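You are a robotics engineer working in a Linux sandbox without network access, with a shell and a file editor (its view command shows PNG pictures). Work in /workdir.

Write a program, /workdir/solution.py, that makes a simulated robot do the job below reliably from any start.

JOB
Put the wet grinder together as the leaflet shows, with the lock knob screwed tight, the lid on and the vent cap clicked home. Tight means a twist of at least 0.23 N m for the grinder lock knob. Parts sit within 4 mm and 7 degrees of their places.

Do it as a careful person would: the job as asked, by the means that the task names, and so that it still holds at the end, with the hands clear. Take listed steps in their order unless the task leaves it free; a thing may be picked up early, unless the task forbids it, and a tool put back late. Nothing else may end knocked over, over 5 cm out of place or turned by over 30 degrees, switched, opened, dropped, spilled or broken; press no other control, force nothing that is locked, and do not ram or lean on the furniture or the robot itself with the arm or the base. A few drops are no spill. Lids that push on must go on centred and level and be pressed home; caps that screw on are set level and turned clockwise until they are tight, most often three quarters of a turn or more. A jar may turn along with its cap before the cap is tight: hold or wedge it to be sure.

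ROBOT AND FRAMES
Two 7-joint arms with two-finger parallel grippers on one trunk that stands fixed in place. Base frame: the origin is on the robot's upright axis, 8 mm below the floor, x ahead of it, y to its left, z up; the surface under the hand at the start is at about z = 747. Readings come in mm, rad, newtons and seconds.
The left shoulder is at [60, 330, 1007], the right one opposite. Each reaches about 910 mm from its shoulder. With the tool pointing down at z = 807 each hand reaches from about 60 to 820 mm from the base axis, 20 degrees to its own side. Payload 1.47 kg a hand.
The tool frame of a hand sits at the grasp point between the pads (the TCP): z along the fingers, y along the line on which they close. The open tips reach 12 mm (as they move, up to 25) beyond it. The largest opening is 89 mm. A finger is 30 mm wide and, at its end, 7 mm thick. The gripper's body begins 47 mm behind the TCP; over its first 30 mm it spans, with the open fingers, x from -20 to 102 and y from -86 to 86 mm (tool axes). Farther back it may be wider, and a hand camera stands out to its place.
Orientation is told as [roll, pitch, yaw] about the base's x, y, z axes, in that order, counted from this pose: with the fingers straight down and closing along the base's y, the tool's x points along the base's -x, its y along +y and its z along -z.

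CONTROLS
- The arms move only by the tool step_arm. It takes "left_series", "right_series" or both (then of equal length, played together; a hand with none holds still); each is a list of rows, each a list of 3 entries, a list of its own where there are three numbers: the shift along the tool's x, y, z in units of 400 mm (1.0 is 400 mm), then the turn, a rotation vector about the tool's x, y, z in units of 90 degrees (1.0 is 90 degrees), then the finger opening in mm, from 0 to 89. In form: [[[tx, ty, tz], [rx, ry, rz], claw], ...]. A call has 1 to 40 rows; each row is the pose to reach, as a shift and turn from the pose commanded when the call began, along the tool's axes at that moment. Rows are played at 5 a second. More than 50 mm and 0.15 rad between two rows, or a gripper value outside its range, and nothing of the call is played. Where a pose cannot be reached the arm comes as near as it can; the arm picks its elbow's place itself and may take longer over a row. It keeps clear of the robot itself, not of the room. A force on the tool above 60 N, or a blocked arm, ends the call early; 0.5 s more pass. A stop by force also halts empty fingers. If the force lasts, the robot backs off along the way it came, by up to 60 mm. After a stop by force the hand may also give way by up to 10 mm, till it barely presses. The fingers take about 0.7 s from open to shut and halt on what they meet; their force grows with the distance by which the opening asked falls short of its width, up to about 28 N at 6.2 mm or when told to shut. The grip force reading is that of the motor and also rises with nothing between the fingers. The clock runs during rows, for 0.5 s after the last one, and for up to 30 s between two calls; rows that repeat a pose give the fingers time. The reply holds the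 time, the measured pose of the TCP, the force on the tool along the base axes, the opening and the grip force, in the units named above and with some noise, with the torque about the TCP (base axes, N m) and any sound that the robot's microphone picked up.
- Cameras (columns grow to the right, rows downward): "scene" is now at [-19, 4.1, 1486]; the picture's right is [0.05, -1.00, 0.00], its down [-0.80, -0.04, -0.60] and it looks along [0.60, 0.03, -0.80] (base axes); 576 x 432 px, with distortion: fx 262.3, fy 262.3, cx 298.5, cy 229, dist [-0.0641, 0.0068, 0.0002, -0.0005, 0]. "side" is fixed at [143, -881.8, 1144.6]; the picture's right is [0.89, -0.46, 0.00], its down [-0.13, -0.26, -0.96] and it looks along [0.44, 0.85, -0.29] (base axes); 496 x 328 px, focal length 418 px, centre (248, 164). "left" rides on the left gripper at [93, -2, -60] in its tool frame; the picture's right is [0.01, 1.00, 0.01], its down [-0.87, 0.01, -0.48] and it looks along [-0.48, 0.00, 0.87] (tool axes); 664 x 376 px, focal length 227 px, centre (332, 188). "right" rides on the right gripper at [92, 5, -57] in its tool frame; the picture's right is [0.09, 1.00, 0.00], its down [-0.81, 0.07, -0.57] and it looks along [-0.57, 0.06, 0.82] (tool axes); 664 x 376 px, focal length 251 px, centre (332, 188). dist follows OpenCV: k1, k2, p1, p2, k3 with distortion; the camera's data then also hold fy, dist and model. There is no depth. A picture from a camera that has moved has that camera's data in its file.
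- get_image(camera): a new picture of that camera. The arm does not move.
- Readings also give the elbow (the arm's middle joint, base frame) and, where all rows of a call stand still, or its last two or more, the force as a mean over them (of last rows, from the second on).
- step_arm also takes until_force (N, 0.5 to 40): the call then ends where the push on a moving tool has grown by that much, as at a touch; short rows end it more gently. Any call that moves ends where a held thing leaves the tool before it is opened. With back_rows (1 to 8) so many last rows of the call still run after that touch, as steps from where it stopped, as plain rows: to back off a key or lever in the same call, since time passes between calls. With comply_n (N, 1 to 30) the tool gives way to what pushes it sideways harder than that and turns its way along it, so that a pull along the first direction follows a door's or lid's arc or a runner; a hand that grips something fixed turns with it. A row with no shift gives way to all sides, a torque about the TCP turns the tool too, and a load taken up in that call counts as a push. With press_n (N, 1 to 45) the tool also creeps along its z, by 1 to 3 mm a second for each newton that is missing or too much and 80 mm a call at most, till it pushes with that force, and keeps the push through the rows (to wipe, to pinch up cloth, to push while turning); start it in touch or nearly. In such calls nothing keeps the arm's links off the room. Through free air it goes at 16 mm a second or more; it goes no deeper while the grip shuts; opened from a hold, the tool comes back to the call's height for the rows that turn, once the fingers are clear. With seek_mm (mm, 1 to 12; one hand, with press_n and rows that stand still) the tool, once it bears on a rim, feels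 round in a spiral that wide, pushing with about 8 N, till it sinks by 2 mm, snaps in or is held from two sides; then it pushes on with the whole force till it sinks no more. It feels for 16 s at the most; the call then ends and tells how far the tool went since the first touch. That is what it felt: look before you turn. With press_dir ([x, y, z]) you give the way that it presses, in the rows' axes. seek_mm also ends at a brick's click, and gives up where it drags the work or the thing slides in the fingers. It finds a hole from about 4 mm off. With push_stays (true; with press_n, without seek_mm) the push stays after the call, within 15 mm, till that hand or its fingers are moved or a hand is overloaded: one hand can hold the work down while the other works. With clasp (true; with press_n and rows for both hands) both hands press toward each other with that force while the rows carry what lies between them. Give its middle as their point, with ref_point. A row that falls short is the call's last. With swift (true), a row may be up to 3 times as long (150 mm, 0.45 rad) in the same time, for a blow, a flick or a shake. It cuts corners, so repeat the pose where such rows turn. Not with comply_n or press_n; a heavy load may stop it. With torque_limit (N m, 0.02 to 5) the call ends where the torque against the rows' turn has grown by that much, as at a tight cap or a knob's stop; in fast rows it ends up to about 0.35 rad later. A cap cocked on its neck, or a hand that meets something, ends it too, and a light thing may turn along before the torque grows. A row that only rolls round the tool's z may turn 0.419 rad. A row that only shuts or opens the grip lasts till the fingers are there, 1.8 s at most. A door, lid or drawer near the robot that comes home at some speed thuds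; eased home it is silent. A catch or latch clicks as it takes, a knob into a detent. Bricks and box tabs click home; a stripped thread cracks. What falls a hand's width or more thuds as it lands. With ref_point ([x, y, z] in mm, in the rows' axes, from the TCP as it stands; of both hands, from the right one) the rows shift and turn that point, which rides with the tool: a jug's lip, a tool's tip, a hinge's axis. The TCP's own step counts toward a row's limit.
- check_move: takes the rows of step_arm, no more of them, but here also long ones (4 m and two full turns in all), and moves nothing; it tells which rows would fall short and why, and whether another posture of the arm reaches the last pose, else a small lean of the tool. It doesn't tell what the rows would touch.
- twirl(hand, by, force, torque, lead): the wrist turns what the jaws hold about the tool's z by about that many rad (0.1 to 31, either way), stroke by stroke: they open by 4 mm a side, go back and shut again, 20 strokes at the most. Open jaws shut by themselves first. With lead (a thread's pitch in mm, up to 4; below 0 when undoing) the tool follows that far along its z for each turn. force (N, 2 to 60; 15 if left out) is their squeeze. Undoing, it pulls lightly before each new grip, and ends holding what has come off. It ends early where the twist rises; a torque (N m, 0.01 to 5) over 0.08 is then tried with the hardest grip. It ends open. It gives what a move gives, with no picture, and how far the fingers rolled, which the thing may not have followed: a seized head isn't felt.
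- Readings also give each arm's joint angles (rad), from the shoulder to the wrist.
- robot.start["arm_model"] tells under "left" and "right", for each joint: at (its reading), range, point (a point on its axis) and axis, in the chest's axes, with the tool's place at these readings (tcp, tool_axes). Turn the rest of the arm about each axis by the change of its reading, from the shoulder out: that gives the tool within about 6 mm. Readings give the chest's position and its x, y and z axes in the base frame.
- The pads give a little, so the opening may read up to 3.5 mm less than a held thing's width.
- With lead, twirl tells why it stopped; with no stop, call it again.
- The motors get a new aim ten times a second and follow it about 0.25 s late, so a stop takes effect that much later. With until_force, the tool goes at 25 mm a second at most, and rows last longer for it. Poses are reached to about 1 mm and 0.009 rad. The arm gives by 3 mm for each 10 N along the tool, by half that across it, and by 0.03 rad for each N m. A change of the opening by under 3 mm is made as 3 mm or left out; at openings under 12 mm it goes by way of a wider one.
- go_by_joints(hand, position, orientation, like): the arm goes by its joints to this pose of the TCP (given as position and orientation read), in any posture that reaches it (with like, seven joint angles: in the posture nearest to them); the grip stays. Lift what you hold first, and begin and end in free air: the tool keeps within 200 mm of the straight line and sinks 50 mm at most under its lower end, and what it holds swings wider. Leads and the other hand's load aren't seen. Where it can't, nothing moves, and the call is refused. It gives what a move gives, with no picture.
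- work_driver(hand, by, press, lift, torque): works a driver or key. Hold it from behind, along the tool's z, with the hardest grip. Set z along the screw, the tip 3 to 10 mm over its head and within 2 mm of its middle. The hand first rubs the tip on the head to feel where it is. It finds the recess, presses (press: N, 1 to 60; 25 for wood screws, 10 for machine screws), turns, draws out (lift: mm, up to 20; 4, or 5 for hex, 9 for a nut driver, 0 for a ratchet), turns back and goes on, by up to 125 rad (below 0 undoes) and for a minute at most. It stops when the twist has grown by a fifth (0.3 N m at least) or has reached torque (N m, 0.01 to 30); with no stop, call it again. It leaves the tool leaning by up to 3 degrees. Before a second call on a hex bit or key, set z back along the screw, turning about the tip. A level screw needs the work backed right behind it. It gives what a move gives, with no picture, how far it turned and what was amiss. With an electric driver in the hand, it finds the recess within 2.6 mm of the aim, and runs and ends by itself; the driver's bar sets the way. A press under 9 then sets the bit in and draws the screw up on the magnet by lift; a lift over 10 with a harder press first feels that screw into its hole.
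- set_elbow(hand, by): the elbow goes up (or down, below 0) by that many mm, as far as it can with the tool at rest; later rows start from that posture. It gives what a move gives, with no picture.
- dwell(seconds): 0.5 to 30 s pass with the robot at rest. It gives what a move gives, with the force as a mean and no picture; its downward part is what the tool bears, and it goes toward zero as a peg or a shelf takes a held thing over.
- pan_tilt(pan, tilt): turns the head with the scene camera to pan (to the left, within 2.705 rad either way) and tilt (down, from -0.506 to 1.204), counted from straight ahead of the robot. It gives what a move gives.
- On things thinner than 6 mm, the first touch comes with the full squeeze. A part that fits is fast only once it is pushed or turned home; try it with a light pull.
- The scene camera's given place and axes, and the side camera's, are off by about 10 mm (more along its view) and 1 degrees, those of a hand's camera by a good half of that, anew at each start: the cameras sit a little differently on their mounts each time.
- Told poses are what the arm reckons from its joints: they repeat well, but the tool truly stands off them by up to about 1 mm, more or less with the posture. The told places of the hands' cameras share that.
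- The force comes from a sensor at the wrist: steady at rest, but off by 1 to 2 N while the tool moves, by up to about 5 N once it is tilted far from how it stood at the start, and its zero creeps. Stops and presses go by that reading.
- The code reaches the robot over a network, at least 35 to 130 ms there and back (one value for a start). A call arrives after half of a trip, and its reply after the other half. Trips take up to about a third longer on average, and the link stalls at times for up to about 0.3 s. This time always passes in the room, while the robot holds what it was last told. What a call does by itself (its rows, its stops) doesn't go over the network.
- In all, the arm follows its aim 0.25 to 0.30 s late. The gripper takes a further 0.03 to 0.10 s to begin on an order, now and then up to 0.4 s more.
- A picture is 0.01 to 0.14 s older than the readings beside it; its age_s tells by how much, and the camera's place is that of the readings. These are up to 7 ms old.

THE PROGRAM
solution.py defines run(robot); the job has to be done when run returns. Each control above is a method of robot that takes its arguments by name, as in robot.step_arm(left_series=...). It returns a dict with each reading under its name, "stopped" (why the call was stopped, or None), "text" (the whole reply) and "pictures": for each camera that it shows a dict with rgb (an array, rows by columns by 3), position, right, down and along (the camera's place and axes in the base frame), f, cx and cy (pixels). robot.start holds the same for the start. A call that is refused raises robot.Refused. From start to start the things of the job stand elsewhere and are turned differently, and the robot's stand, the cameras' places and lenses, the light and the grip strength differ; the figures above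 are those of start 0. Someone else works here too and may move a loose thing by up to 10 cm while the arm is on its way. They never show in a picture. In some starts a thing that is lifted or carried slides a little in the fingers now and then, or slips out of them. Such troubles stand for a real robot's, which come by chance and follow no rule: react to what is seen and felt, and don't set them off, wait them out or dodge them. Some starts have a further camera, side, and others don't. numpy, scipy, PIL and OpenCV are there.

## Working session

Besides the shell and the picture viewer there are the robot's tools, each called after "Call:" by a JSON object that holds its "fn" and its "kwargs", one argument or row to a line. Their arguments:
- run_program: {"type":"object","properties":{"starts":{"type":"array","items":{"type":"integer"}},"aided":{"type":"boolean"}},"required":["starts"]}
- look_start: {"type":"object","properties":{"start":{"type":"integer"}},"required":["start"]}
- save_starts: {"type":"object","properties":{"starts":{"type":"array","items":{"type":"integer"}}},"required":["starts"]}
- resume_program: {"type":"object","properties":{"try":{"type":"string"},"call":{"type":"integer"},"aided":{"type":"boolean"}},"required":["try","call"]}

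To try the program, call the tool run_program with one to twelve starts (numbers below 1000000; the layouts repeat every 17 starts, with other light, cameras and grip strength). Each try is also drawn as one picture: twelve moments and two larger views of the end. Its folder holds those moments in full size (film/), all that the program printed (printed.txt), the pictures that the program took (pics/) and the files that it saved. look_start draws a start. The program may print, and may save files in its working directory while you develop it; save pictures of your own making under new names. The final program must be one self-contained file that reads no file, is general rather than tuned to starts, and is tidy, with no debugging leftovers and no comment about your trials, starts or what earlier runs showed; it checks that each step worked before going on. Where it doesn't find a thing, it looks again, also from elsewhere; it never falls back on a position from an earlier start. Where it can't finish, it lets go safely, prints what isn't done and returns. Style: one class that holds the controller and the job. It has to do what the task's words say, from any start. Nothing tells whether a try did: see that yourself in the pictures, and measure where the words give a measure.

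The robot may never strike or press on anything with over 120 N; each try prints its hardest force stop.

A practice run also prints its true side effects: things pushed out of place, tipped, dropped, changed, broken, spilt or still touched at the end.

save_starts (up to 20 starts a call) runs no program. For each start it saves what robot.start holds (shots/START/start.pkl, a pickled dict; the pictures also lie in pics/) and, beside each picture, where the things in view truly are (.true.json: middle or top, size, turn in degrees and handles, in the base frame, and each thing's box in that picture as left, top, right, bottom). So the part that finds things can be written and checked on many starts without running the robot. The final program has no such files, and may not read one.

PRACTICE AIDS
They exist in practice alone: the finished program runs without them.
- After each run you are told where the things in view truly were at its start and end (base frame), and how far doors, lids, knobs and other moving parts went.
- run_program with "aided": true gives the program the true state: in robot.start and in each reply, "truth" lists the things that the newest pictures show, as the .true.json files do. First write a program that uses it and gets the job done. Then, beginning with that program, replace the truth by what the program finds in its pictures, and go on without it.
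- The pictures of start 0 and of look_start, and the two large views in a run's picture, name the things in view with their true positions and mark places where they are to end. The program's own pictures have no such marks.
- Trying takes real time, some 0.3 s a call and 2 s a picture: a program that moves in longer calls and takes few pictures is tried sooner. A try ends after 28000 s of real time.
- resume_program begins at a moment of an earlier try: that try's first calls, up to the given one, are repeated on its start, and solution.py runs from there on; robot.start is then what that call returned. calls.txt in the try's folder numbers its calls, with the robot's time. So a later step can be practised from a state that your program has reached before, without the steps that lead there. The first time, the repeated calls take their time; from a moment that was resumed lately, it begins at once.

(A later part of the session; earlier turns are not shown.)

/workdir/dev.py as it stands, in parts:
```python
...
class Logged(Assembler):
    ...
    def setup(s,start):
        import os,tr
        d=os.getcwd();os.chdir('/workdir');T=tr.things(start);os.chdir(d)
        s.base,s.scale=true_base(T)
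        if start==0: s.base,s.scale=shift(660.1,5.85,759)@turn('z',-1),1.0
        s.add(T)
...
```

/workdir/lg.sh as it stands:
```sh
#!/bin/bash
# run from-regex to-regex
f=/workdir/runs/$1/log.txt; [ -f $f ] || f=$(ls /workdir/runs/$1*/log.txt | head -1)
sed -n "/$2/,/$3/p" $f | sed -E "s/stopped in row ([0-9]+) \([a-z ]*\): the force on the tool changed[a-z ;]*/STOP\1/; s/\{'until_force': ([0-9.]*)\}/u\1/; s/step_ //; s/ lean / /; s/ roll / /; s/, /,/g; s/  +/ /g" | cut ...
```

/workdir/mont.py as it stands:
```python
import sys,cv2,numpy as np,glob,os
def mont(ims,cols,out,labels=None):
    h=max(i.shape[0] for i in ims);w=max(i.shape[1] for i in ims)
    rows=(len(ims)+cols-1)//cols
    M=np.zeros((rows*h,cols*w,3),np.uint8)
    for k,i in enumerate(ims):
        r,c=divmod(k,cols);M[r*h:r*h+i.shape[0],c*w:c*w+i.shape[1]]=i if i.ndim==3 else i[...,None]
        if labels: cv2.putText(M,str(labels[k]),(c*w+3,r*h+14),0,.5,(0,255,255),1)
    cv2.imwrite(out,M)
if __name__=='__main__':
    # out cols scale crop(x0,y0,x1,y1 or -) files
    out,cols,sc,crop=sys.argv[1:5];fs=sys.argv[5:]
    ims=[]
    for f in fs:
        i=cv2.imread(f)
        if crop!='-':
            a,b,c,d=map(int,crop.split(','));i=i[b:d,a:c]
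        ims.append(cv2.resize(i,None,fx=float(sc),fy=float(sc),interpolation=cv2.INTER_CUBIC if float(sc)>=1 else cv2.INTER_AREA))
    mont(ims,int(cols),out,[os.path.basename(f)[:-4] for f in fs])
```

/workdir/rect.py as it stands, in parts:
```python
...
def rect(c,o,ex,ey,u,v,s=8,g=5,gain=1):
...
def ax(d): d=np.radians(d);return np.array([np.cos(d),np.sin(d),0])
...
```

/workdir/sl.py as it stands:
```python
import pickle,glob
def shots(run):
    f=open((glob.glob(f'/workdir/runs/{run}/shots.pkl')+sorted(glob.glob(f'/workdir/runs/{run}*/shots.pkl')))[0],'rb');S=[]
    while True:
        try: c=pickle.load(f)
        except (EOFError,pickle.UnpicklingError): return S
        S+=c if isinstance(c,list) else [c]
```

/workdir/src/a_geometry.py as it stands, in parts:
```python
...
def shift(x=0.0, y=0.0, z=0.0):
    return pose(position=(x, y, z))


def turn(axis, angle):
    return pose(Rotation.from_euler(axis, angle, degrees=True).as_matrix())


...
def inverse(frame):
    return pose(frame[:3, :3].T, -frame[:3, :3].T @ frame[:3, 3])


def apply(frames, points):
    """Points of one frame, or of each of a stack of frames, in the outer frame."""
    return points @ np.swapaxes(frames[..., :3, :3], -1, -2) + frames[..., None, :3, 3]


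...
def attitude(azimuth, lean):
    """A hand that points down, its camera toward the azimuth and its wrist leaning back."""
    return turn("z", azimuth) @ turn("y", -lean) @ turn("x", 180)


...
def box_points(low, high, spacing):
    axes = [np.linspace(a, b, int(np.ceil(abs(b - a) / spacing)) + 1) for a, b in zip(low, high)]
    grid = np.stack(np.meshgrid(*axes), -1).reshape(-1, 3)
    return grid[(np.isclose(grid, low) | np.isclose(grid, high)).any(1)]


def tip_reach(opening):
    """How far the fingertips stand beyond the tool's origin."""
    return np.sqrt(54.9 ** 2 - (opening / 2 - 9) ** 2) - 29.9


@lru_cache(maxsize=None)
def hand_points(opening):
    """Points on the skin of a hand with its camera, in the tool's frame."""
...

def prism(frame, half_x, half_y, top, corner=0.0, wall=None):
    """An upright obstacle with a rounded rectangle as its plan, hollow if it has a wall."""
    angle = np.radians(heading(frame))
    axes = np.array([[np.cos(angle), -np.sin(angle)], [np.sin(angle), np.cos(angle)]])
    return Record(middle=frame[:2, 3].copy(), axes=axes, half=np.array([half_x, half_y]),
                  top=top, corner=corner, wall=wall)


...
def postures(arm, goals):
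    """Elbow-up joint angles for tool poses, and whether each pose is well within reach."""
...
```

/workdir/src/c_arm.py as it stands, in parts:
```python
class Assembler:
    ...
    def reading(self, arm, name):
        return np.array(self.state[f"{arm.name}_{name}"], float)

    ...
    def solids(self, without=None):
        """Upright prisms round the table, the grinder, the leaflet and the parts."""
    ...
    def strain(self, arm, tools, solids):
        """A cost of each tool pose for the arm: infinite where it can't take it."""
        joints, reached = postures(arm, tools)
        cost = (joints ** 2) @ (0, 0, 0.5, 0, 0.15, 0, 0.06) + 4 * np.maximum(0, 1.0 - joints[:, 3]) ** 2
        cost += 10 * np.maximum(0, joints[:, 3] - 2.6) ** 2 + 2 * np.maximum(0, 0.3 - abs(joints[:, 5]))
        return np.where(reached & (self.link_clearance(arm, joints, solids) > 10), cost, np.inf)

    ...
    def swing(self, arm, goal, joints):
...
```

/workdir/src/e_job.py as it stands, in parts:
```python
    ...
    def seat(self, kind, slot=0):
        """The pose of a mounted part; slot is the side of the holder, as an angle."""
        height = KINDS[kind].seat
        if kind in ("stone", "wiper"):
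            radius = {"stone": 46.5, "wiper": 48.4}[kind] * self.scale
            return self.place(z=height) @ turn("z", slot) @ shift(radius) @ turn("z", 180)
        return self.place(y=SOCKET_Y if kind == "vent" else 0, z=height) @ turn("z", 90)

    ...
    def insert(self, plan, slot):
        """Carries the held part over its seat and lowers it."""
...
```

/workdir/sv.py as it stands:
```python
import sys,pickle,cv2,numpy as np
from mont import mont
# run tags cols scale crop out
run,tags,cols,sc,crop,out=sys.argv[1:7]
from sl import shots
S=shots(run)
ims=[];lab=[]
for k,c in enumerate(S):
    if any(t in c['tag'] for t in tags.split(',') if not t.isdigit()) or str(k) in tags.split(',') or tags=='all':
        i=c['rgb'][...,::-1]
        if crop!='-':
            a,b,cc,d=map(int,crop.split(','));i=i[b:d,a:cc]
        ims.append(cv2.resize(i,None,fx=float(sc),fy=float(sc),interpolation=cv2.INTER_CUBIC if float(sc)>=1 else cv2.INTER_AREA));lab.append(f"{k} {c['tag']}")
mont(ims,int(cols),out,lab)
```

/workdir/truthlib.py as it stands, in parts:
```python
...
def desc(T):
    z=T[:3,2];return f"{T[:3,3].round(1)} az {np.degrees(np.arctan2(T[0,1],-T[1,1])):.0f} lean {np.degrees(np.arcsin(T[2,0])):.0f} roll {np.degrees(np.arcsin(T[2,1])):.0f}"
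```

```bash
cd /workdir; ./lg.sh 019_start1 "seal hover" "== .*coupling" 120 | cut -c1-125 | sed -n '4,80p'
```

```text
46 64.3 r [ 745.1 -19.3 1004.5] az -3 38 -0 F [0.5,-0.4,0.1] [0.05,0.08,0.07] o 32.4 25.8 u3 
47 67.1 r [744.7 -18.7 953.8] az -3 38 -0 F [0.4,-0.5,0.0] [0.06,0.05,0.07] o 35.2 27.8 u3 
48 68.9 r [745.1 -18.4 949.3] az -3 38 -0 F [0.1,-0.9,2.9] [0.08,0.09,0.08] o 35.2 28.2 u3 
49 69.9 r [745.2 -18.4 949.2] az -3 38 -0 F [1.8,-0.4,0.8] [0.11,0.0,0.08] o 35.2 28.2 u3 STOP2
50 70.9 r [745.4 -18.2 949.2] az -3 38 0 F [0.3,-0.7,3.0] [0.07,0.03,0.06] o 35.2 27.8 
51 73.0 r [745.2 -18.8 948.2] az -3 38 -0 F [1.4,-0.8,5.2] [0.06,0.04,-0.04] o 35.2 28.1 
52 75.0 r [745.4 -18.7 946.5] az -3 38 -0 F [-0.4,-1.2,7.7] [0.05,0.03,-0.05] o 35.2 27.8 
53 77.0 r [745.3 -18.8 943.6] az -3 39 0 F [-1.4,-2.1,9.8] [0.0,0.04,-0.03] o 35.2 27.9 
54 79.0 r [745.1 -18.6 938.8] az -3 39 -0 F [-1.7,-1.6,12.2] [0.05,0.07,-0.01] o 35.2 27.9 
55 81.0 r [745.2 -18.9 930.6] az -3 39 -0 F [0.3,-0.8,12.2] [0.02,-0.03,-0.02] o 35.2 27.6 
56 83.0 r [745.3 -18.8 921.1] az -3 39 -0 F [-1.1,-1.6,13.6] [0.04,0.01,-0.04] o 35.2 28.0 
57 85.1 r [745.3 -18.9 911.4] az -3 39 -0 F [-0.5,-0.9,12.4] [0.03,0.03,-0.05] o 35.2 28.7 
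58 87.2 r [745.2 -18.8 901.4] az -3 39 -0 F [-0.8,-1.3,13.1] [0.03,0.01,-0.03] o 35.2 27.6 
59 89.2 r [745.4 -18.5 891.2] az -4 39 -0 F [-1.0,-1.1,12.8] [0.04,0.01,-0.02] o 35.2 28.2 
60 91.2 r [745.2 -18.7 886.8] az -3 39 -0 F [-0.3,-1.1,11.5] [0.04,0.0,-0.04] o 35.2 28.5 
61 93.2 r [745.2 -19. 884.7] az -3 38 -0 F [2.1,0.0,7.8] [0.01,-0.06,-0.04] o 35.2 28.0 
62 94.2 r [745.3 -18.9 884.8] az -3 38 0 F [4.4,2.0,0.3] [0.12,-0.06,0.05] o 35.2 28.4 
## 63 shot 17 seal lowered 50.3 [([751.0,-19.0,860.0],[0.4,0.1,104.5],-60.0,0)]
 believed [751.1 -19.3 860.6]
64 96.1 r [745.4 -18.9 884.8] az -3 38 0 F [0.4,-0.2,0.2] [0.04,0.07,0.04] o 42.0 0.1 
65 97.5 r [744.6 -19.1 905. ] az -3 38 0 F [0.4,-0.4,-0.1] [0.06,0.04,0.06] o 42.0 0.0 u6 
66 99.8 r [ 744.8 -18.8 1024.7] az -3 38 0 F [0.3,-0.4,-0.3] [0.06,0.03,0.06] o 42.0 0.1 
## 67 shot 18 seal released [([751.0,-19.0,860.0],[0.4,0.1,104.5],-60.0,0)]
68 101.2 go_by r [ 745.6 -18.7 1053.9] az -3 38 0 F [0.2,-0.3,0.1] [0.06,0.03,0.05] o 42.0 0.0 
69 103.3 go_by r [ 735.9 -26.5 1031.9] az 27 65 -0 F [0.9,-0.3,0.9] [-0.05,0.22,0.15] o 42.0 0.0 
70 104.9 r [ 736. -26.5 1031.7] az 27 65 -0 F [1.1,-0.1,0.9] [-0.06,0.21,0.14] o 21.2 0.0 
## 71 shot 19 seal push hover [([751.0,-19.0,860.0],[0.4,0.1,104.5],-60.0,0)]
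72 111.1 r [736.2 -27.1 896.1] az 27 65 -0 F [1.2,-0.2,0.5] [-0.05,0.18,0.16] o 21.2 0.0 u3 
73 112.8 r [736.4 -26.2 890.4] az 27 65 -0 F [1.2,-0.4,1.4] [-0.05,0.18,0.16] o 21.2 0.0 u3 STOP5
74 113.8 r [736.5 -26.1 890.5] az 27 65 0 F [0.5,-0.5,3.8] [-0.03,0.18,0.13] o 21.2 0.2 
75 115.8 r [737.1 -26. 890. ] az 27 66 0 F [2.1,1.0,6.2] [0.08,0.13,0.08] o 21.2 0.2 
76 117.9 r [737.9 -25.5 888.3] az 27 66 0 F [3.1,0.4,8.5] [0.0,0.04,0.06] o 21.2 0.7 
77 119.9 r [738.7 -24.9 885.4] az 27 66 -0 F [4.6,1.1,10.3] [0.03,-0.01,0.04] o 21.6 0.6 
78 122.1 r [739.9 -24.2 882.5] az 27 67 0 F [1.8,0.8,14.6] [0.05,0.0,-0.02] o 21.6 0.1 
79 124.6 r [741.1 -24.3 880.3] az 27 67 0 F [3.1,-0.3,19.4] [0.11,-0.12,0.08] o 20.4 0.2 
80 126.8 r [741.7 -23.8 878.3] az 27 67 0 F [3.9,0.9,19.4] [0.05,-0.12,-0.03] o 21.2 0.5 
81 128.9 r [741.8 -23.9 876.6] az 27 67 0 F [3.0,0.0,20.5] [0.07,-0.14,0.01] o 21.2 1.4 
82 130.9 r [742.7 -23.4 874.9] az 27 67 0 F [3.6,1.3,19.8] [0.11,-0.17,0.0] o 21.2 1.4 
83 132.9 r [742.8 -22.8 873.6] az 27 67 0 F [4.6,1.6,19.7] [0.11,-0.19,0.07] o 21.6 2.0 
84 134.9 r [743.2 -22.3 872.1] az 27 67 0 F [5.1,2.3,19.8] [0.1,-0.22,0.03] o 21.2 1.3 
85 136.9 r [743.5 -22. 871.1] az 27 67 0 F [5.0,2.0,19.6] [0.07,-0.24,0.04] o 21.2 1.2 
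86 138.9 r [744.1 -21.8 869.7] az 27 67 0 F [4.5,2.0,20.0] [0.07,-0.22,-0.01] o 20.8 1.4 
87 141.0 r [744.6 -21.6 868.5] az 27 67 0 F [3.6,2.0,21.0] [0.07,-0.21,-0.04] o 20.8 1.0 
88 143.0 r [745.4 -21.1 867.4] az 27 68 0 F [6.7,2.4,19.9] [0.14,-0.28,0.01] o 20.8 0.4 
89 145.0 r [746.2 -20.7 866.3] az 27 68 0 F [7.5,3.3,19.9] [0.12,-0.27,-0.01] o 21.2 1.7 
90 147.0 r [747. -19.4 864.9] az 27 68 0 F [10.0,3.8,19.0] [0.13,-0.3,0.05] o 21.2 1.3 
91 149.3 r [747.6 -19.2 863.8] az 27 68 0 F [11.8,4.3,19.1] [0.16,-0.31,0.0] o 21.2 1.3 
92 151.3 r [748.6 -18.5 862.9] az 27 68 0 F [14.5,5.5,18.6] [0.12,-0.34,0.06] o 21.2 1.8 
93 153.3 r [748.7 -18.4 861.9] az 27 68 0 F [14.3,5.5,18.4] [0.15,-0.35,0.03] o 21.2 1.3 
94 155.5 r [748.7 -18.6 861.1] az 27 68 0 F [13.8,5.7,18.7] [0.16,-0.37,-0.02] o 21.2 1.1 
95 157.5 r [748.3 -18.3 860.3] az 27 68 0 F [14.5,6.0,18.9] [0.17,-0.36,0.03] o 21.2 1.3 
96 159.6 r [748.3 -18.6 859.5] az 27 68 0 F [13.9,5.4,18.0] [0.1,-0.32,0.05] o 21.6 2.5 
97 161.6 r [748.3 -18.6 858.5] az 27 68 0 F [14.1,6.7,17.4] [0.14,-0.37,-0.01] o 21.2 1.2 
98 163.6 r [748.3 -18.3 857.7] az 27 68 0 F [14.2,6.3,18.3] [0.12,-0.36,0.07] o 21.2 1.8 
99 165.6 r [748.2 -18.5 856.9] az 27 68 0 F [13.7,6.1,18.2] [0.12,-0.37,0.03] o 21.2 0.7 
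100 167.6 r [748. -18.4 856.4] az 27 68 0 F [13.3,6.2,18.4] [0.1,-0.36,0.06] o 21.2 1.4 
101 169.6 r [747.8 -18.5 855.1] az 27 68 0 F [12.7,5.5,18.0] [0.1,-0.3,0.11] o 21.2 1.1 
102 171.7 r [747.6 -18.4 854.5] az 27 68 0 F [11.0,4.6,19.4] [0.09,-0.29,0.08] o 21.6 2.5 
103 173.8 r [747.6 -18.6 853.8] az 27 68 0 F [10.6,4.1,19.2] [0.08,-0.33,0.07] o 21.2 1.6 
104 175.8 r [747.6 -18.8 853. ] az 27 68 0 F [11.5,4.7,18.3] [0.06,-0.31,-0.01] o 21.2 1.2 
105 177.8 r [747.4 -19.1 852.1] az 27 67 0 F [11.1,4.3,18.0] [0.09,-0.34,0.05] o 21.2 0.9 
106 179.8 r [747.4 -18.7 851.3] az 27 68 0 F [11.3,4.4,18.4] [0.07,-0.31,0.0] o 21.2 2.1 
107 181.8 r [747.3 -19.1 850.4] az 27 68 0 F [10.6,4.0,18.8] [0.06,-0.27,0.03] o 21.2 1.8 
108 183.8 r [747.4 -19. 849.7] az 27 68 0 F [9.9,3.5,19.6] [0.06,-0.28,0.05] o 21.2 2.0 
109 185.9 r [747.3 -19.4 848.9] az 27 68 0 F [10.2,3.5,19.8] [0.05,-0.26,0.06] o 20.8 0.2 
110 188.0 r [747.6 -19.6 848.1] az 27 68 0 F [9.7,3.4,19.8] [0.07,-0.26,0.06] o 21.6 1.8 
111 190.0 r [747.5 -18.9 847.4] az 27 68 0 F [10.5,4.3,19.3] [0.11,-0.23,0.04] o 21.2 1.2 
112 192.0 r [747.6 -18.8 846.4] az 27 67 1 F [10.2,5.5,18.6] [0.06,-0.26,-0.03] o 21.2 1.2 
113 194.0 r [748.2 -18.7 845.1] az 27 68 1 F [12.1,4.8,18.1] [0.05,-0.23,0.06] o 21.2 1.3 
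114 195.2 r [748.8 -18.8 846.4] az 27 65 0 F [3.1,0.4,1.9] [-0.03,0.11,0.19] o 20.8 0.1 
## 115 shot 20 seal pushed 4.9 [([747.0,-22.0,821.0],[-3.3,-3.0,67.2],-60.0,10)]
116 199.1 r [ 735.8 -27.1 1032. ] az 27 65 0 F [0.7,-0.8,0.5] [0.0,0.14,0.19] o 20.8 0.1 
== 116 coupling 0
```

```bash
cd /workdir && ./lg.sh 019_start5 "== .*seal" "FAIL" 130 | head -12; echo; ./lg.sh 019_start3 "== .*bush" "FAIL" 130 | head -8; echo; ./lg.sh 019_start4 "seal lowered" "== .*coupling" 120 | sed -n '1,40p'
```

```text
== 29 seal 0
30 45.9 go_by r [355.9 133.7 869.2] az 52 45 0 F [-0.6,-1.0,0.7] [0.07,-0.01,0.06] o 88.9 0.1 
31 46.9 go_by r [356.6 133.1 825.5] az 52 45 0 F [0.1,-1.0,0.4] [0.05,0.03,0.09] o 88.9 0.0 
32 48.4 r [356.6 133.1 825.9] az 52 45 0 F [0.1,-1.0,0.7] [0.05,0.04,0.09] o 48.4 0.1 
## 33 shot 12 seal above [([362.0,140.0,752.0],[-297.4,186.1,-6.0],52.0,0)]
34 49.4 r [356.1 133. 800.9] az 52 45 0 F [0.2,-1.2,0.9] [0.05,0.06,0.12] o 48.4 0.1 
## 35 shot 13 seal above [([362.0,140.0,752.0],[-297.4,186.1,-6.0],52.0,0)]
36 51.4 r [356.2 132.8 779.9] az 52 45 0 F [-0.5,-0.8,0.5] [0.09,0.04,0.1] o 48.0 0.0 u3 STOP5
FAIL the fingers met something at the seal

== 146 bush 0
147 229.8 go_by l [ 329.6 500.3 1089.7] az 30 20 0 F [0.3,0.0,0.2] [0.0,0.05,0.02] o 30.2 0.1 
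148 232.7 go_by r [ 450.7 -40.5 1037.6] az 15 30 0 F [-0.5,-0.1,0.7] [-0.01,0.0,0.01] o 54.7 0.0 
FAIL the robot refused a move (it found no way there; nothing moved)

## 61 shot 17 seal lowered 43.7 [([617.0,19.0,843.0],[-1.7,1.7,100.6],50.0,0)]
 believed [617.6 19.5 842.8]
62 88.8 r [612. 14.6 867.3] az 35 40 0 F [0.3,-0.1,0.4] [-0.02,0.06,0.02] o 40.0 0.0 
63 90.4 r [611.8 15.5 887.4] az 35 40 0 F [0.2,0.0,0.2] [-0.01,0.04,0.01] o 40.0 0.1 u6 
64 92.5 r [ 612.1 15.1 1007. ] az 35 40 0 F [0.4,-0.2,-0.2] [0.03,0.03,0.03] o 40.0 0.1 
## 65 shot 18 seal released [([617.0,19.0,843.0],[-1.7,1.7,100.6],50.0,0)]
66 95.0 go_by r [ 329.6 -500.6 1089.7] az -30 20 0 F [0.1,0.2,0.2] [-0.01,0.02,-0.02] o 40.0 0.1 
67 97.5 go_by l [ 606.8 23.4 1013.6] az -25 60 0 F [0.4,0.3,0.1] [0.02,0.04,-0.11] o 88.8 0.1 
68 99.3 l [ 606.2 23.3 1014.1] az -25 60 0 F [0.2,0.4,0.1] [0.01,0.03,-0.09] o 19.6 0.1 
## 69 shot 19 seal push hover [([617.0,19.0,843.0],[-1.7,1.7,100.6],50.0,0)]
70 105.3 l [605.9 23.4 879.1] az -25 60 0 F [0.3,0.6,0.0] [-0.01,0.03,-0.12] o 19.6 0.1 u3 
71 106.8 l [605.7 23.2 874.2] az -25 60 0 F [0.5,0.1,0.6] [0.01,0.02,-0.08] o 19.6 0.0 u3 STOP5
72 107.8 l [605.6 23.2 874.2] az -25 60 0 F [-0.9,0.8,3.2] [0.0,0.0,-0.07] o 19.6 0.4 
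73 109.8 l [607.9 21.9 872.5] az -25 61 -0 F [2.3,-0.8,3.3] [0.0,-0.1,-0.16] o 19.6 0.1 
74 111.8 l [608.7 21.9 870.6] az -25 61 -0 F [2.7,0.2,6.9] [-0.07,-0.15,-0.19] o 19.6 0.5 
75 113.8 l [610. 21.9 867.7] az -25 61 -0 F [1.7,0.4,9.7] [-0.1,-0.26,-0.14] o 19.9 1.0 
76 115.8 l [610.7 21.3 864.2] az -25 62 -0 F [2.2,-0.4,14.7] [-0.08,-0.28,-0.08] o 20.4 1.7 
77 117.9 l [611.2 21.1 860.3] az -25 62 -0 F [-0.6,1.4,20.2] [-0.05,-0.26,-0.05] o 19.9 1.5 
78 119.9 l [611.3 20.8 856.2] az -25 63 0 F [-1.0,0.5,21.8] [-0.07,-0.33,-0.06] o 19.9 0.9 
79 122.0 l [611.4 20.7 852.3] az -25 63 0 F [0.3,0.5,20.6] [-0.15,-0.4,-0.16] o 19.9 1.6 
80 124.0 l [612. 20.5 848.2] az -25 63 0 F [1.1,-0.3,20.9] [-0.1,-0.4,-0.08] o 19.9 1.7 
81 125.9 l [612.1 20.2 844.4] az -25 63 -0 F [0.7,0.2,22.3] [-0.06,-0.36,-0.04] o 19.9 1.4 
82 127.9 l [612.6 20. 840.9] az -25 63 -0 F [2.9,-0.8,21.5] [-0.08,-0.37,-0.06] o 19.9 1.7 
83 129.9 l [613.9 20. 837.7] az -25 63 -0 F [4.2,-0.8,21.6] [-0.11,-0.41,-0.19] o 19.9 2.0 
84 132.0 l [615.9 19. 834.8] az -25 63 -0 F [6.4,-2.2,21.0] [-0.08,-0.46,-0.19] o 20.4 2.4 
85 134.0 l [617.3 19.1 832.8] az -25 63 -0 F [7.0,-2.2,21.6] [-0.09,-0.49,-0.22] o 19.6 0.7 
86 135.9 l [618.1 18.2 831.1] az -25 63 -0 F [7.3,-2.5,22.1] [-0.13,-0.47,-0.22] o 19.9 1.5 
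87 137.9 l [619.1 17.9 828.9] az -25 63 -0 F [8.0,-2.9,21.2] [-0.18,-0.43,-0.23] o 20.4 1.7 
88 139.9 l [621. 17.2 826.6] az -25 63 -0 F [11.4,-4.8,18.4] [-0.13,-0.4,-0.22] o 20.4 2.1 
89 141.9 l [620.9 17.1 826.1] az -25 63 -0 F [11.7,-4.3,15.9] [-0.1,-0.4,-0.25] o 20.4 2.7 
90 144.0 l [620.3 16.8 826.1] az -25 63 -0 F [12.4,-3.8,13.9] [-0.04,-0.38,-0.23] o 20.4 2.2 
91 146.1 l [620.5 17. 826.1] az -25 62 -0 F [14.2,-4.5,11.1] [-0.06,-0.42,-0.27] o 19.6 0.9 
92 148.1 l [619.6 17.7 826.3] az -25 62 -0 F [12.7,-3.3,10.3] [-0.03,-0.41,-0.21] o 19.9 1.4 
93 150.0 l [618.9 17.5 826.2] az -25 62 -0 F [11.2,-2.7,9.7] [-0.04,-0.37,-0.22] o 19.9 1.8 
94 152.0 l [618.8 17.4 826.2] az -25 62 -0 F [10.9,-2.6,10.2] [-0.01,-0.34,-0.21] o 19.9 0.6 
95 154.0 l [618.6 17.4 826.2] az -25 62 -0 F [11.6,-2.5,9.8] [-0.04,-0.35,-0.26] o 19.9 1.4 
96 156.0 l [618.6 17.4 826.2] az -25 62 -0 F [11.4,-2.5,9.8] [-0.04,-0.36,-0.25] o 19.9 1.2 
97 158.0 l [618.5 17.2 826. ] az -25 62 -1 F [10.5,-3.1,10.2] [-0.02,-0.29,-0.22] o 19.9 1.7 
98 160.0 l [618.8 17.2 826. ] az -25 62 -0 F [10.8,-1.9,10.0] [-0.03,-0.34,-0.23] o 19.9 1.7 
99 162.0 l [618.7 17.2 825.9] az -25 62 -0 F [11.1,-3.7,10.2] [-0.04,-0.36,-0.22] o 19.9 1.1 
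```

```bash
cd /workdir
cat > solution.py <<'EOF'
import sys,os; sys.path.insert(0,'/workdir')
from dev import *
def run(robot):
    A=Logged(robot);A.setup(int(os.getcwd().split('start')[-1])%17)
    for arm in A.arms.values(): A.swing(arm,arm.rest,postures(arm,arm.rest)[0][0])
    arm=A.arms['right']
    home=shift(450,-40,1038)@attitude(15,30)
    part=[p for p in A.parts if p.kind=='bush'][0]
    for p in A.parts:
        if p.kind in('seal','coupling','drum'): p.pose=A.seat(p.kind)
    plan=A.plan(part,part.pose,A.seat('bush'));print(plan.arm.name,desc(plan.take.tool))
    goals=[shift(z=z)@plan.take.tool for z in (50,100,160,250)]+[shift(x,y,900)@attitude(az,35) for x,y,az in((320,284,50),(320,284,20),(320,284,90),(300,0,0),(300,0,60),(300,100,100),(280,-100,0))]
    for g in goals:
        A.swing(arm,home,postures(arm,home)[0][0])
        st=inverse(arm.aim)@g
        r=robot.check_move(right_series=[[(st[:3,3]/400).tolist(),(Rotation.from_matrix(st[:3,:3]).as_rotvec(degrees=True)/90).tolist(),80]])
        j,ok=postures(arm,g)
        print(desc(g),j[0],ok,A.strain(arm,g[None],A.solids()),r['text'][:230])
        if g[2,3]>880:
            try: A.swing(arm,g,j[0]);print('   ok',A.reading(arm,'joint angles'))
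            except Setback as e: print('   ',e)
EOF
```

```text
(no output)
```

Call:
{"fn": "run_program", "kwargs": {
  "starts": [3],
  "aided": true
}}

```text
start 3: the program ran to its end; ended at 55 s after 33 calls; force stops 0; side effects: none; picture: runs/020_start3/film.png
truly, at the start (base frame, mm): blue shaft seal middle [425.0, 163.0, 749.0], turned 14.0 degrees; black drive coupling middle [364.0, 333.0, 746.0], turned 163.0 degrees; steel grinder drum middle [709.0, 354.0, 790.0], turned -149.0 degrees; red thrust bush middle [359.0, 173.0, 743.0], turned -179.0 degrees; white stone holder middle [380.0, 108.0, 771.0], turned -56.0 degrees; roller stone middle [497.0, 147.0, 774.0], turned -1.0 degrees; blue batter wiper middle [499.0, -23.0, 775.0], turned 174.0 degrees; roller stone middle [495.0, 56.0, 774.0], turned 178.0 degrees; blue batter wiper middle [497.0, -84.0, 776.0], turned 178.0 degrees; yellow keeper disc middle [490.0, -169.0, 748.0], turned 115.0 degrees; pressure spring middle [409.0, -201.0, 754.0], turned -87.0 degrees; brass spring collar middle [526.0, -356.0, 748.0], turned -98.0 degrees; clear grinder lid middle [676.0, -257.0, 765.0], turned -175.0 degrees; grinder lock knob middle [499.0, -311.0, 755.0], turned -152.0 degrees; white vent cap middle [411.0, -104.0, 751.0], turned 89.0 degrees; wet grinder base middle [654.0, -3.0, 854.0], turned -92.0 degrees
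truly, at the end (base frame, mm): blue shaft seal middle [425.0, 163.0, 749.0], turned 14.0 degrees; black drive coupling middle [364.0, 333.0, 746.0], turned 163.0 degrees; steel grinder drum middle [709.0, 354.0, 790.0], turned -149.0 degrees; red thrust bush middle [359.0, 173.0, 743.0], turned -179.0 degrees; white stone holder middle [380.0, 108.0, 771.0], turned -56.0 degrees; roller stone middle [497.0, 147.0, 774.0], turned -1.0 degrees; blue batter wiper middle [499.0, -23.0, 775.0], turned 174.0 degrees; roller stone middle [495.0, 56.0, 774.0], turned 178.0 degrees; blue batter wiper middle [497.0, -84.0, 776.0], turned 178.0 degrees; yellow keeper disc middle [490.0, -169.0, 748.0], turned 115.0 degrees; pressure spring middle [409.0, -201.0, 754.0], turned -87.0 degrees; brass spring collar middle [526.0, -356.0, 748.0], turned -98.0 degrees; clear grinder lid middle [676.0, -257.0, 765.0], turned -175.0 degrees; grinder lock knob middle [499.0, -311.0, 755.0], turned -152.0 degrees; white vent cap middle [411.0, -104.0, 751.0], turned 89.0 degrees; green work board middle [574.0, 9.0, 744.0], turned -92.0 degrees
right [349.  178.6 764.7] az -58 lean 47 roll -14
[349.  178.6 814.7] az -58 lean 47 roll -14 [ 1.4   0.97 -0.11  1.18 -0.63  1.55  2.64] [ True] [0.48] every row is in reach
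[349.  178.6 864.7] az -58 lean 47 roll -14 [ 1.4   0.89 -0.1   1.17 -0.65  1.62  2.59] [ True] [0.47] every row is in reach
[349.  178.6 924.7] az -58 lean 47 roll -14 [ 1.4   0.83 -0.09  1.12 -0.66  1.72  2.52] [ True] [0.45] every row is in reach
   ok [ 1.42  0.83 -0.12  1.12 -0.65  1.71  2.52]
[ 349.   178.6 1014.7] az -58 lean 47 roll -14 [ 1.41  0.8  -0.1   0.93 -0.69  1.89  2.39] [ True] [0.44] every row is in reach
   ok [ 1.43  0.8  -0.14  0.93 -0.67  1.88  2.37]
[320. 284. 900.] az 50 lean 35 roll 0 [ 1.25  0.44 -0.09  1.89 -0.54  0.27  0.8 ] [ True] [0.16] every row is in reach
   ok [ 1.25  0.44 -0.08  1.89 -0.55  0.27  0.81]
[320. 284. 900.] az 20 lean 35 roll 0 [ 1.33  0.52 -0.07  1.68 -0.74  0.69  1.46] [ True] [0.21] every row is in reach
   ok [ 1.33  0.52 -0.06  1.68 -0.74  0.7   1.45]
[320. 284. 900.] az 90 lean 35 roll 0 [ 0.9   0.46  0.28  1.87  0.47  0.3  -0.87] [ True] [0.12] every row is in reach
   ok [ 0.87  0.46  0.31  1.87  0.44  0.3  -0.85]
[300.   0. 900.] az -0 lean 35 roll 0 [ 0.95 -0.23  0.19  2.6  -0.87  0.69  1.81] [ True] [0.33] every row is in reach
   ok [ 0.92 -0.23  0.22  2.6  -0.85  0.69  1.8 ]
[300.   0. 900.] az 60 lean 35 roll 0 [ 1.12 -0.35 -0.16  2.89  0.24 -0.01 -0.33] [ True] [1.46] every row is in reach
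   ok [ 1.13 -0.35 -0.16  2.89  0.25 -0.01 -0.34]
[300. 100. 900.] az 100 lean 35 roll 0 [ 0.89 -0.02  0.08  2.41  1.    0.5  -1.61] [ True] [0.31] every row is in reach
   ok [ 0.92 -0.02  0.06  2.41  1.    0.49 -1.62]
[ 280. -100.  900.] az -0 lean 35 roll 0 [ 0.77 -0.68  0.32  2.96 -0.59  0.6   1.5 ] [ True] [1.5] every row is in reach
   ok [ 0.75 -0.68  0.33  2.96 -0.58  0.6   1.5 ]
```

```bash
cd /workdir && python sv.py 019_start4 survey 3 0.9 - v/a.png
```

```text
(no output)
```

View /workdir/v/a.png

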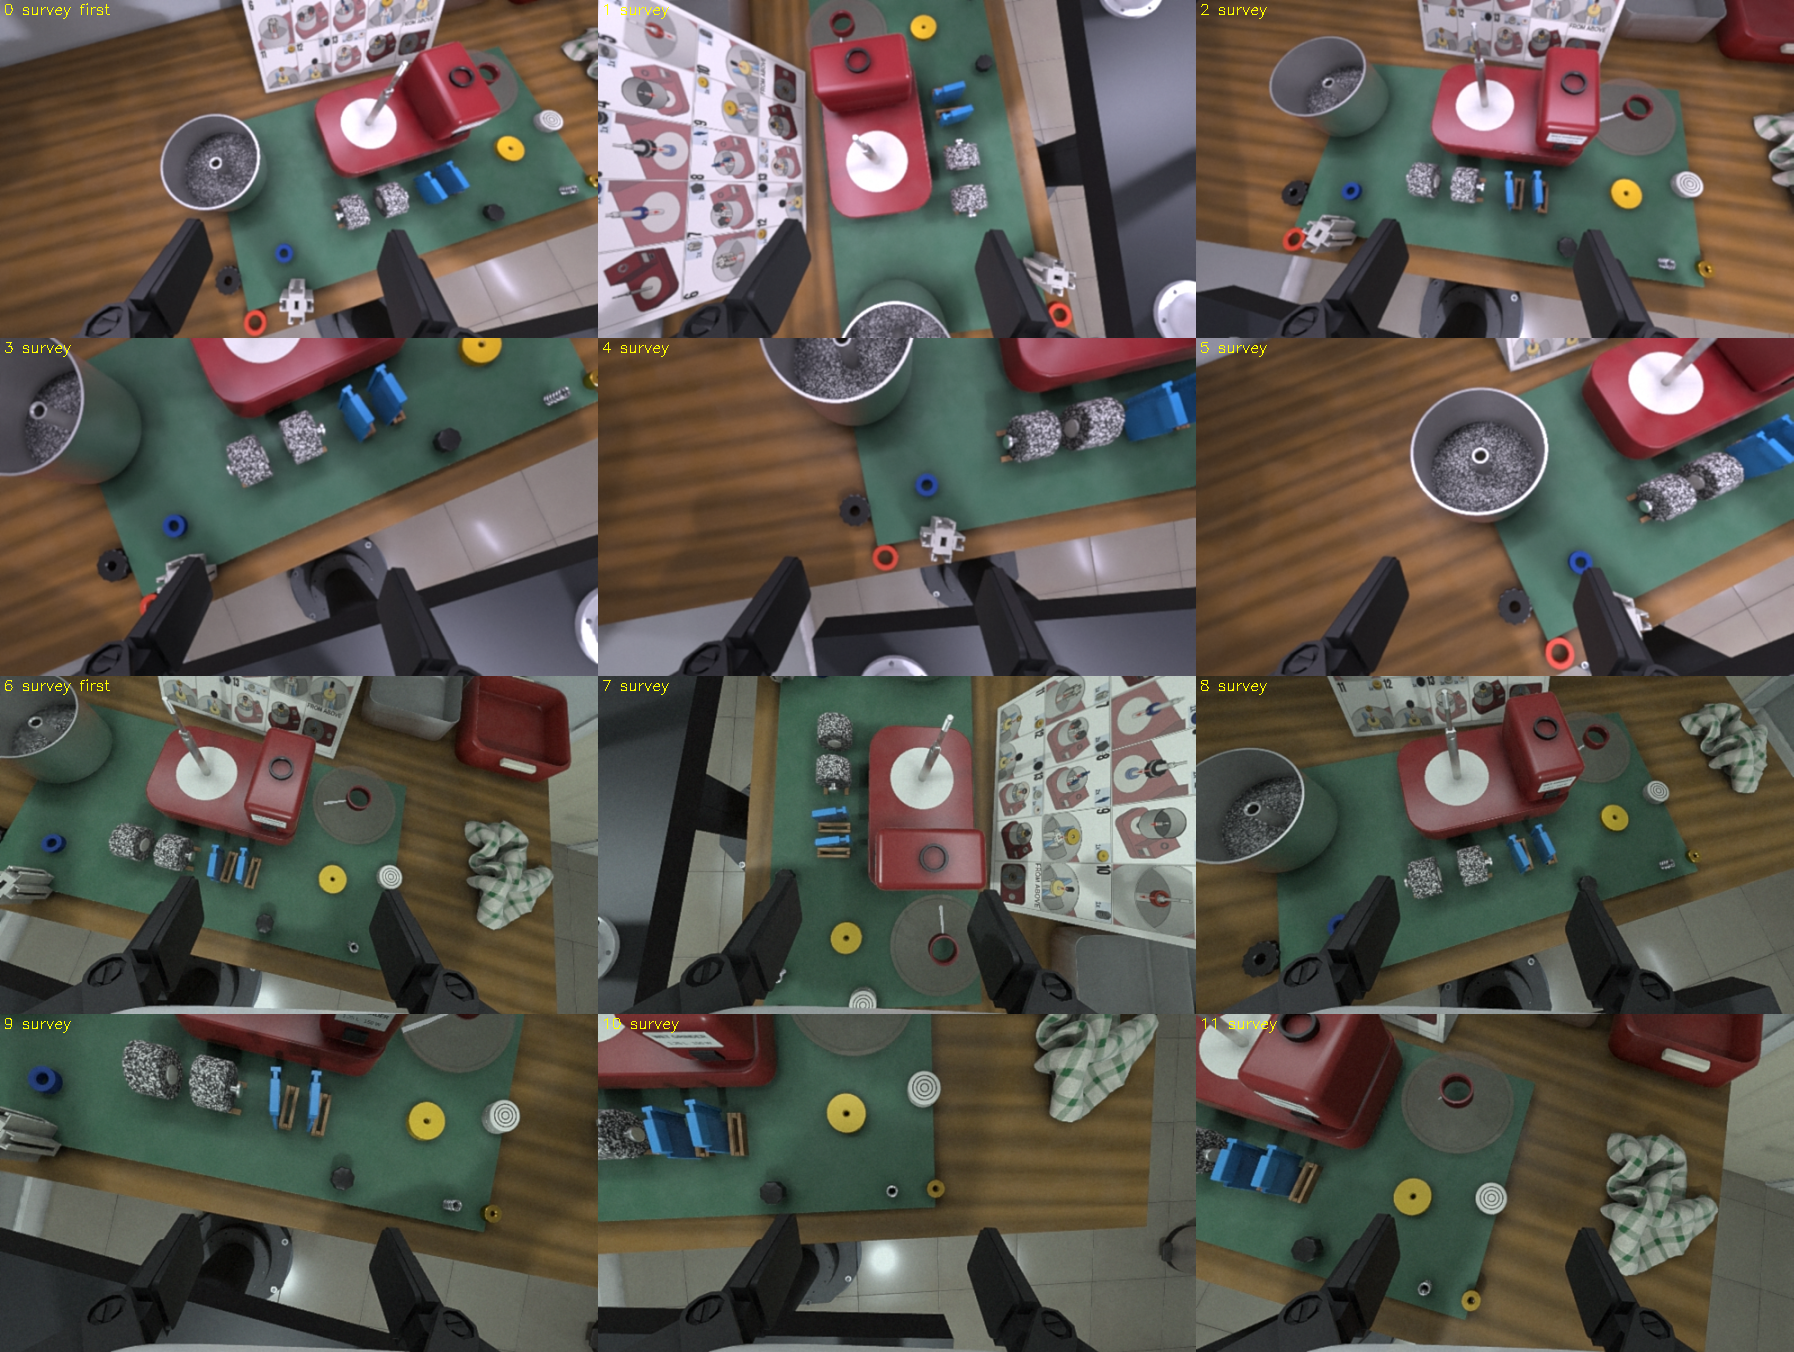

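```bash
cd /workdir && python - <<'EOF'
p='src/a_geometry.py';s=open(p).read()
a=s.index("@lru_cache(maxsize=None)\ndef hand_points");b=s.index("def prism(")
s=s[:a]+'''def finger_pieces(opening):
    """Points on the convex pieces of both fingers, in the tool's frame."""
    y, z = opening / 2, tip_reach(opening)
    knuckle = np.array([0, y + 51 - opening * 0.11, z - 66 - opening * 0.18])
    link = np.linspace((0, y + 15, z - 43), knuckle, 9)
    pieces = [box_points((-15, y, z - 50), (15, y + 7, z), 5.1),
              box_points((-8, y + 7, z - 38), (8, y + 13, z - 13), 6.3),
              box_points((-15, y + 8, z - 56), (15, y + 18, z - 38), 7.6),
              np.vstack([link + (10, 0, 0), link, link - (10, 0, 0)])]
    return pieces + [piece * (1, -1, 1) for piece in pieces]


@lru_cache(maxsize=None)
def hand_points(opening):
    """Points on the skin of a hand with its camera, in the tool's frame."""
    body = box_points((-1, -52, -150), (1, 52, -45), 8)
    body = np.vstack([body * (k, 1, 1) for k in (1, 0.6, 0.2)])
    body = body[(abs(body[:, 0]) == 1) | (body[:, 2] == -45) | (abs(body[:, 1]) == 52)]
    taper = (-45 - body[:, 2]) / 105
    body[:, 0] *= np.where(body[:, 0] > 0, 30 + 8 * taper, 20 + 18 * taper)
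    camera = apply(shift(93, 0, -78) @ turn("y", -32), box_points((-19, -20, -17), (19, 20, 17), 8))
    strut = np.vstack([np.linspace((38, k, -113), (82, k, -86), 9) for k in (-7, 0, 7)])
    back = box_points((-58, -17, -118), (-30, 17, -80), 8)
    return np.vstack([*finger_pieces(opening), body, camera, strut, back]).astype(np.float32)


'''+s[b:]
open(p,'w').write(s)
EOF
cat > t4.py <<'EOF'
from rect import *
from sl import shots
S=shots('012_start0')
ims=[]
def tr(c,n): return [t for t in c['truth'] if n in t['name']]
for k in (27,29,32):
    c=S[k];t=tr(c,'holder')[0];print(t)
    o=np.array(t['centre'])+[0,0,27.3]
    ims.append(rect(c,o,ax(t['yaw']),ax(t['yaw']+90),(-35,35),(-35,35),s=9,g=5))
for k,n,h in ((9,'coupling',8.5),(57,'spring',10.3),(59,'spring',10.3)):
    c=S[k];t=tr(c,'ure '+n if n=='spring' else n)[0]
    ims.append(rect(c,np.array(t['centre'])+[0,0,h],ax(0),ax(90),(-35,35),(-35,35),s=9,g=5,gain=2))
mont(ims,3,'v/a.png')
EOF
python t4.py
```

```text
{'name': 'white stone holder', 'centre': [530.0, 211.0, 786.0], 'size': [55.0, 55.0, 54.0], 'yaw': 165.0, 'tilt': 0, 'foot_top_z': [759.0, 813.0]}
{'name': 'white stone holder', 'centre': [529.0, 211.0, 847.0], 'size': [55.0, 55.0, 54.0], 'yaw': 165.0, 'tilt': 0, 'foot_top_z': [820.0, 875.0]}
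{'name': 'white stone holder', 'centre': [660.0, 6.0, 896.0], 'size': [55.0, 55.0, 54.0], 'yaw': 89.0, 'tilt': 0, 'foot_top_z': [868.0, 923.0]}
```

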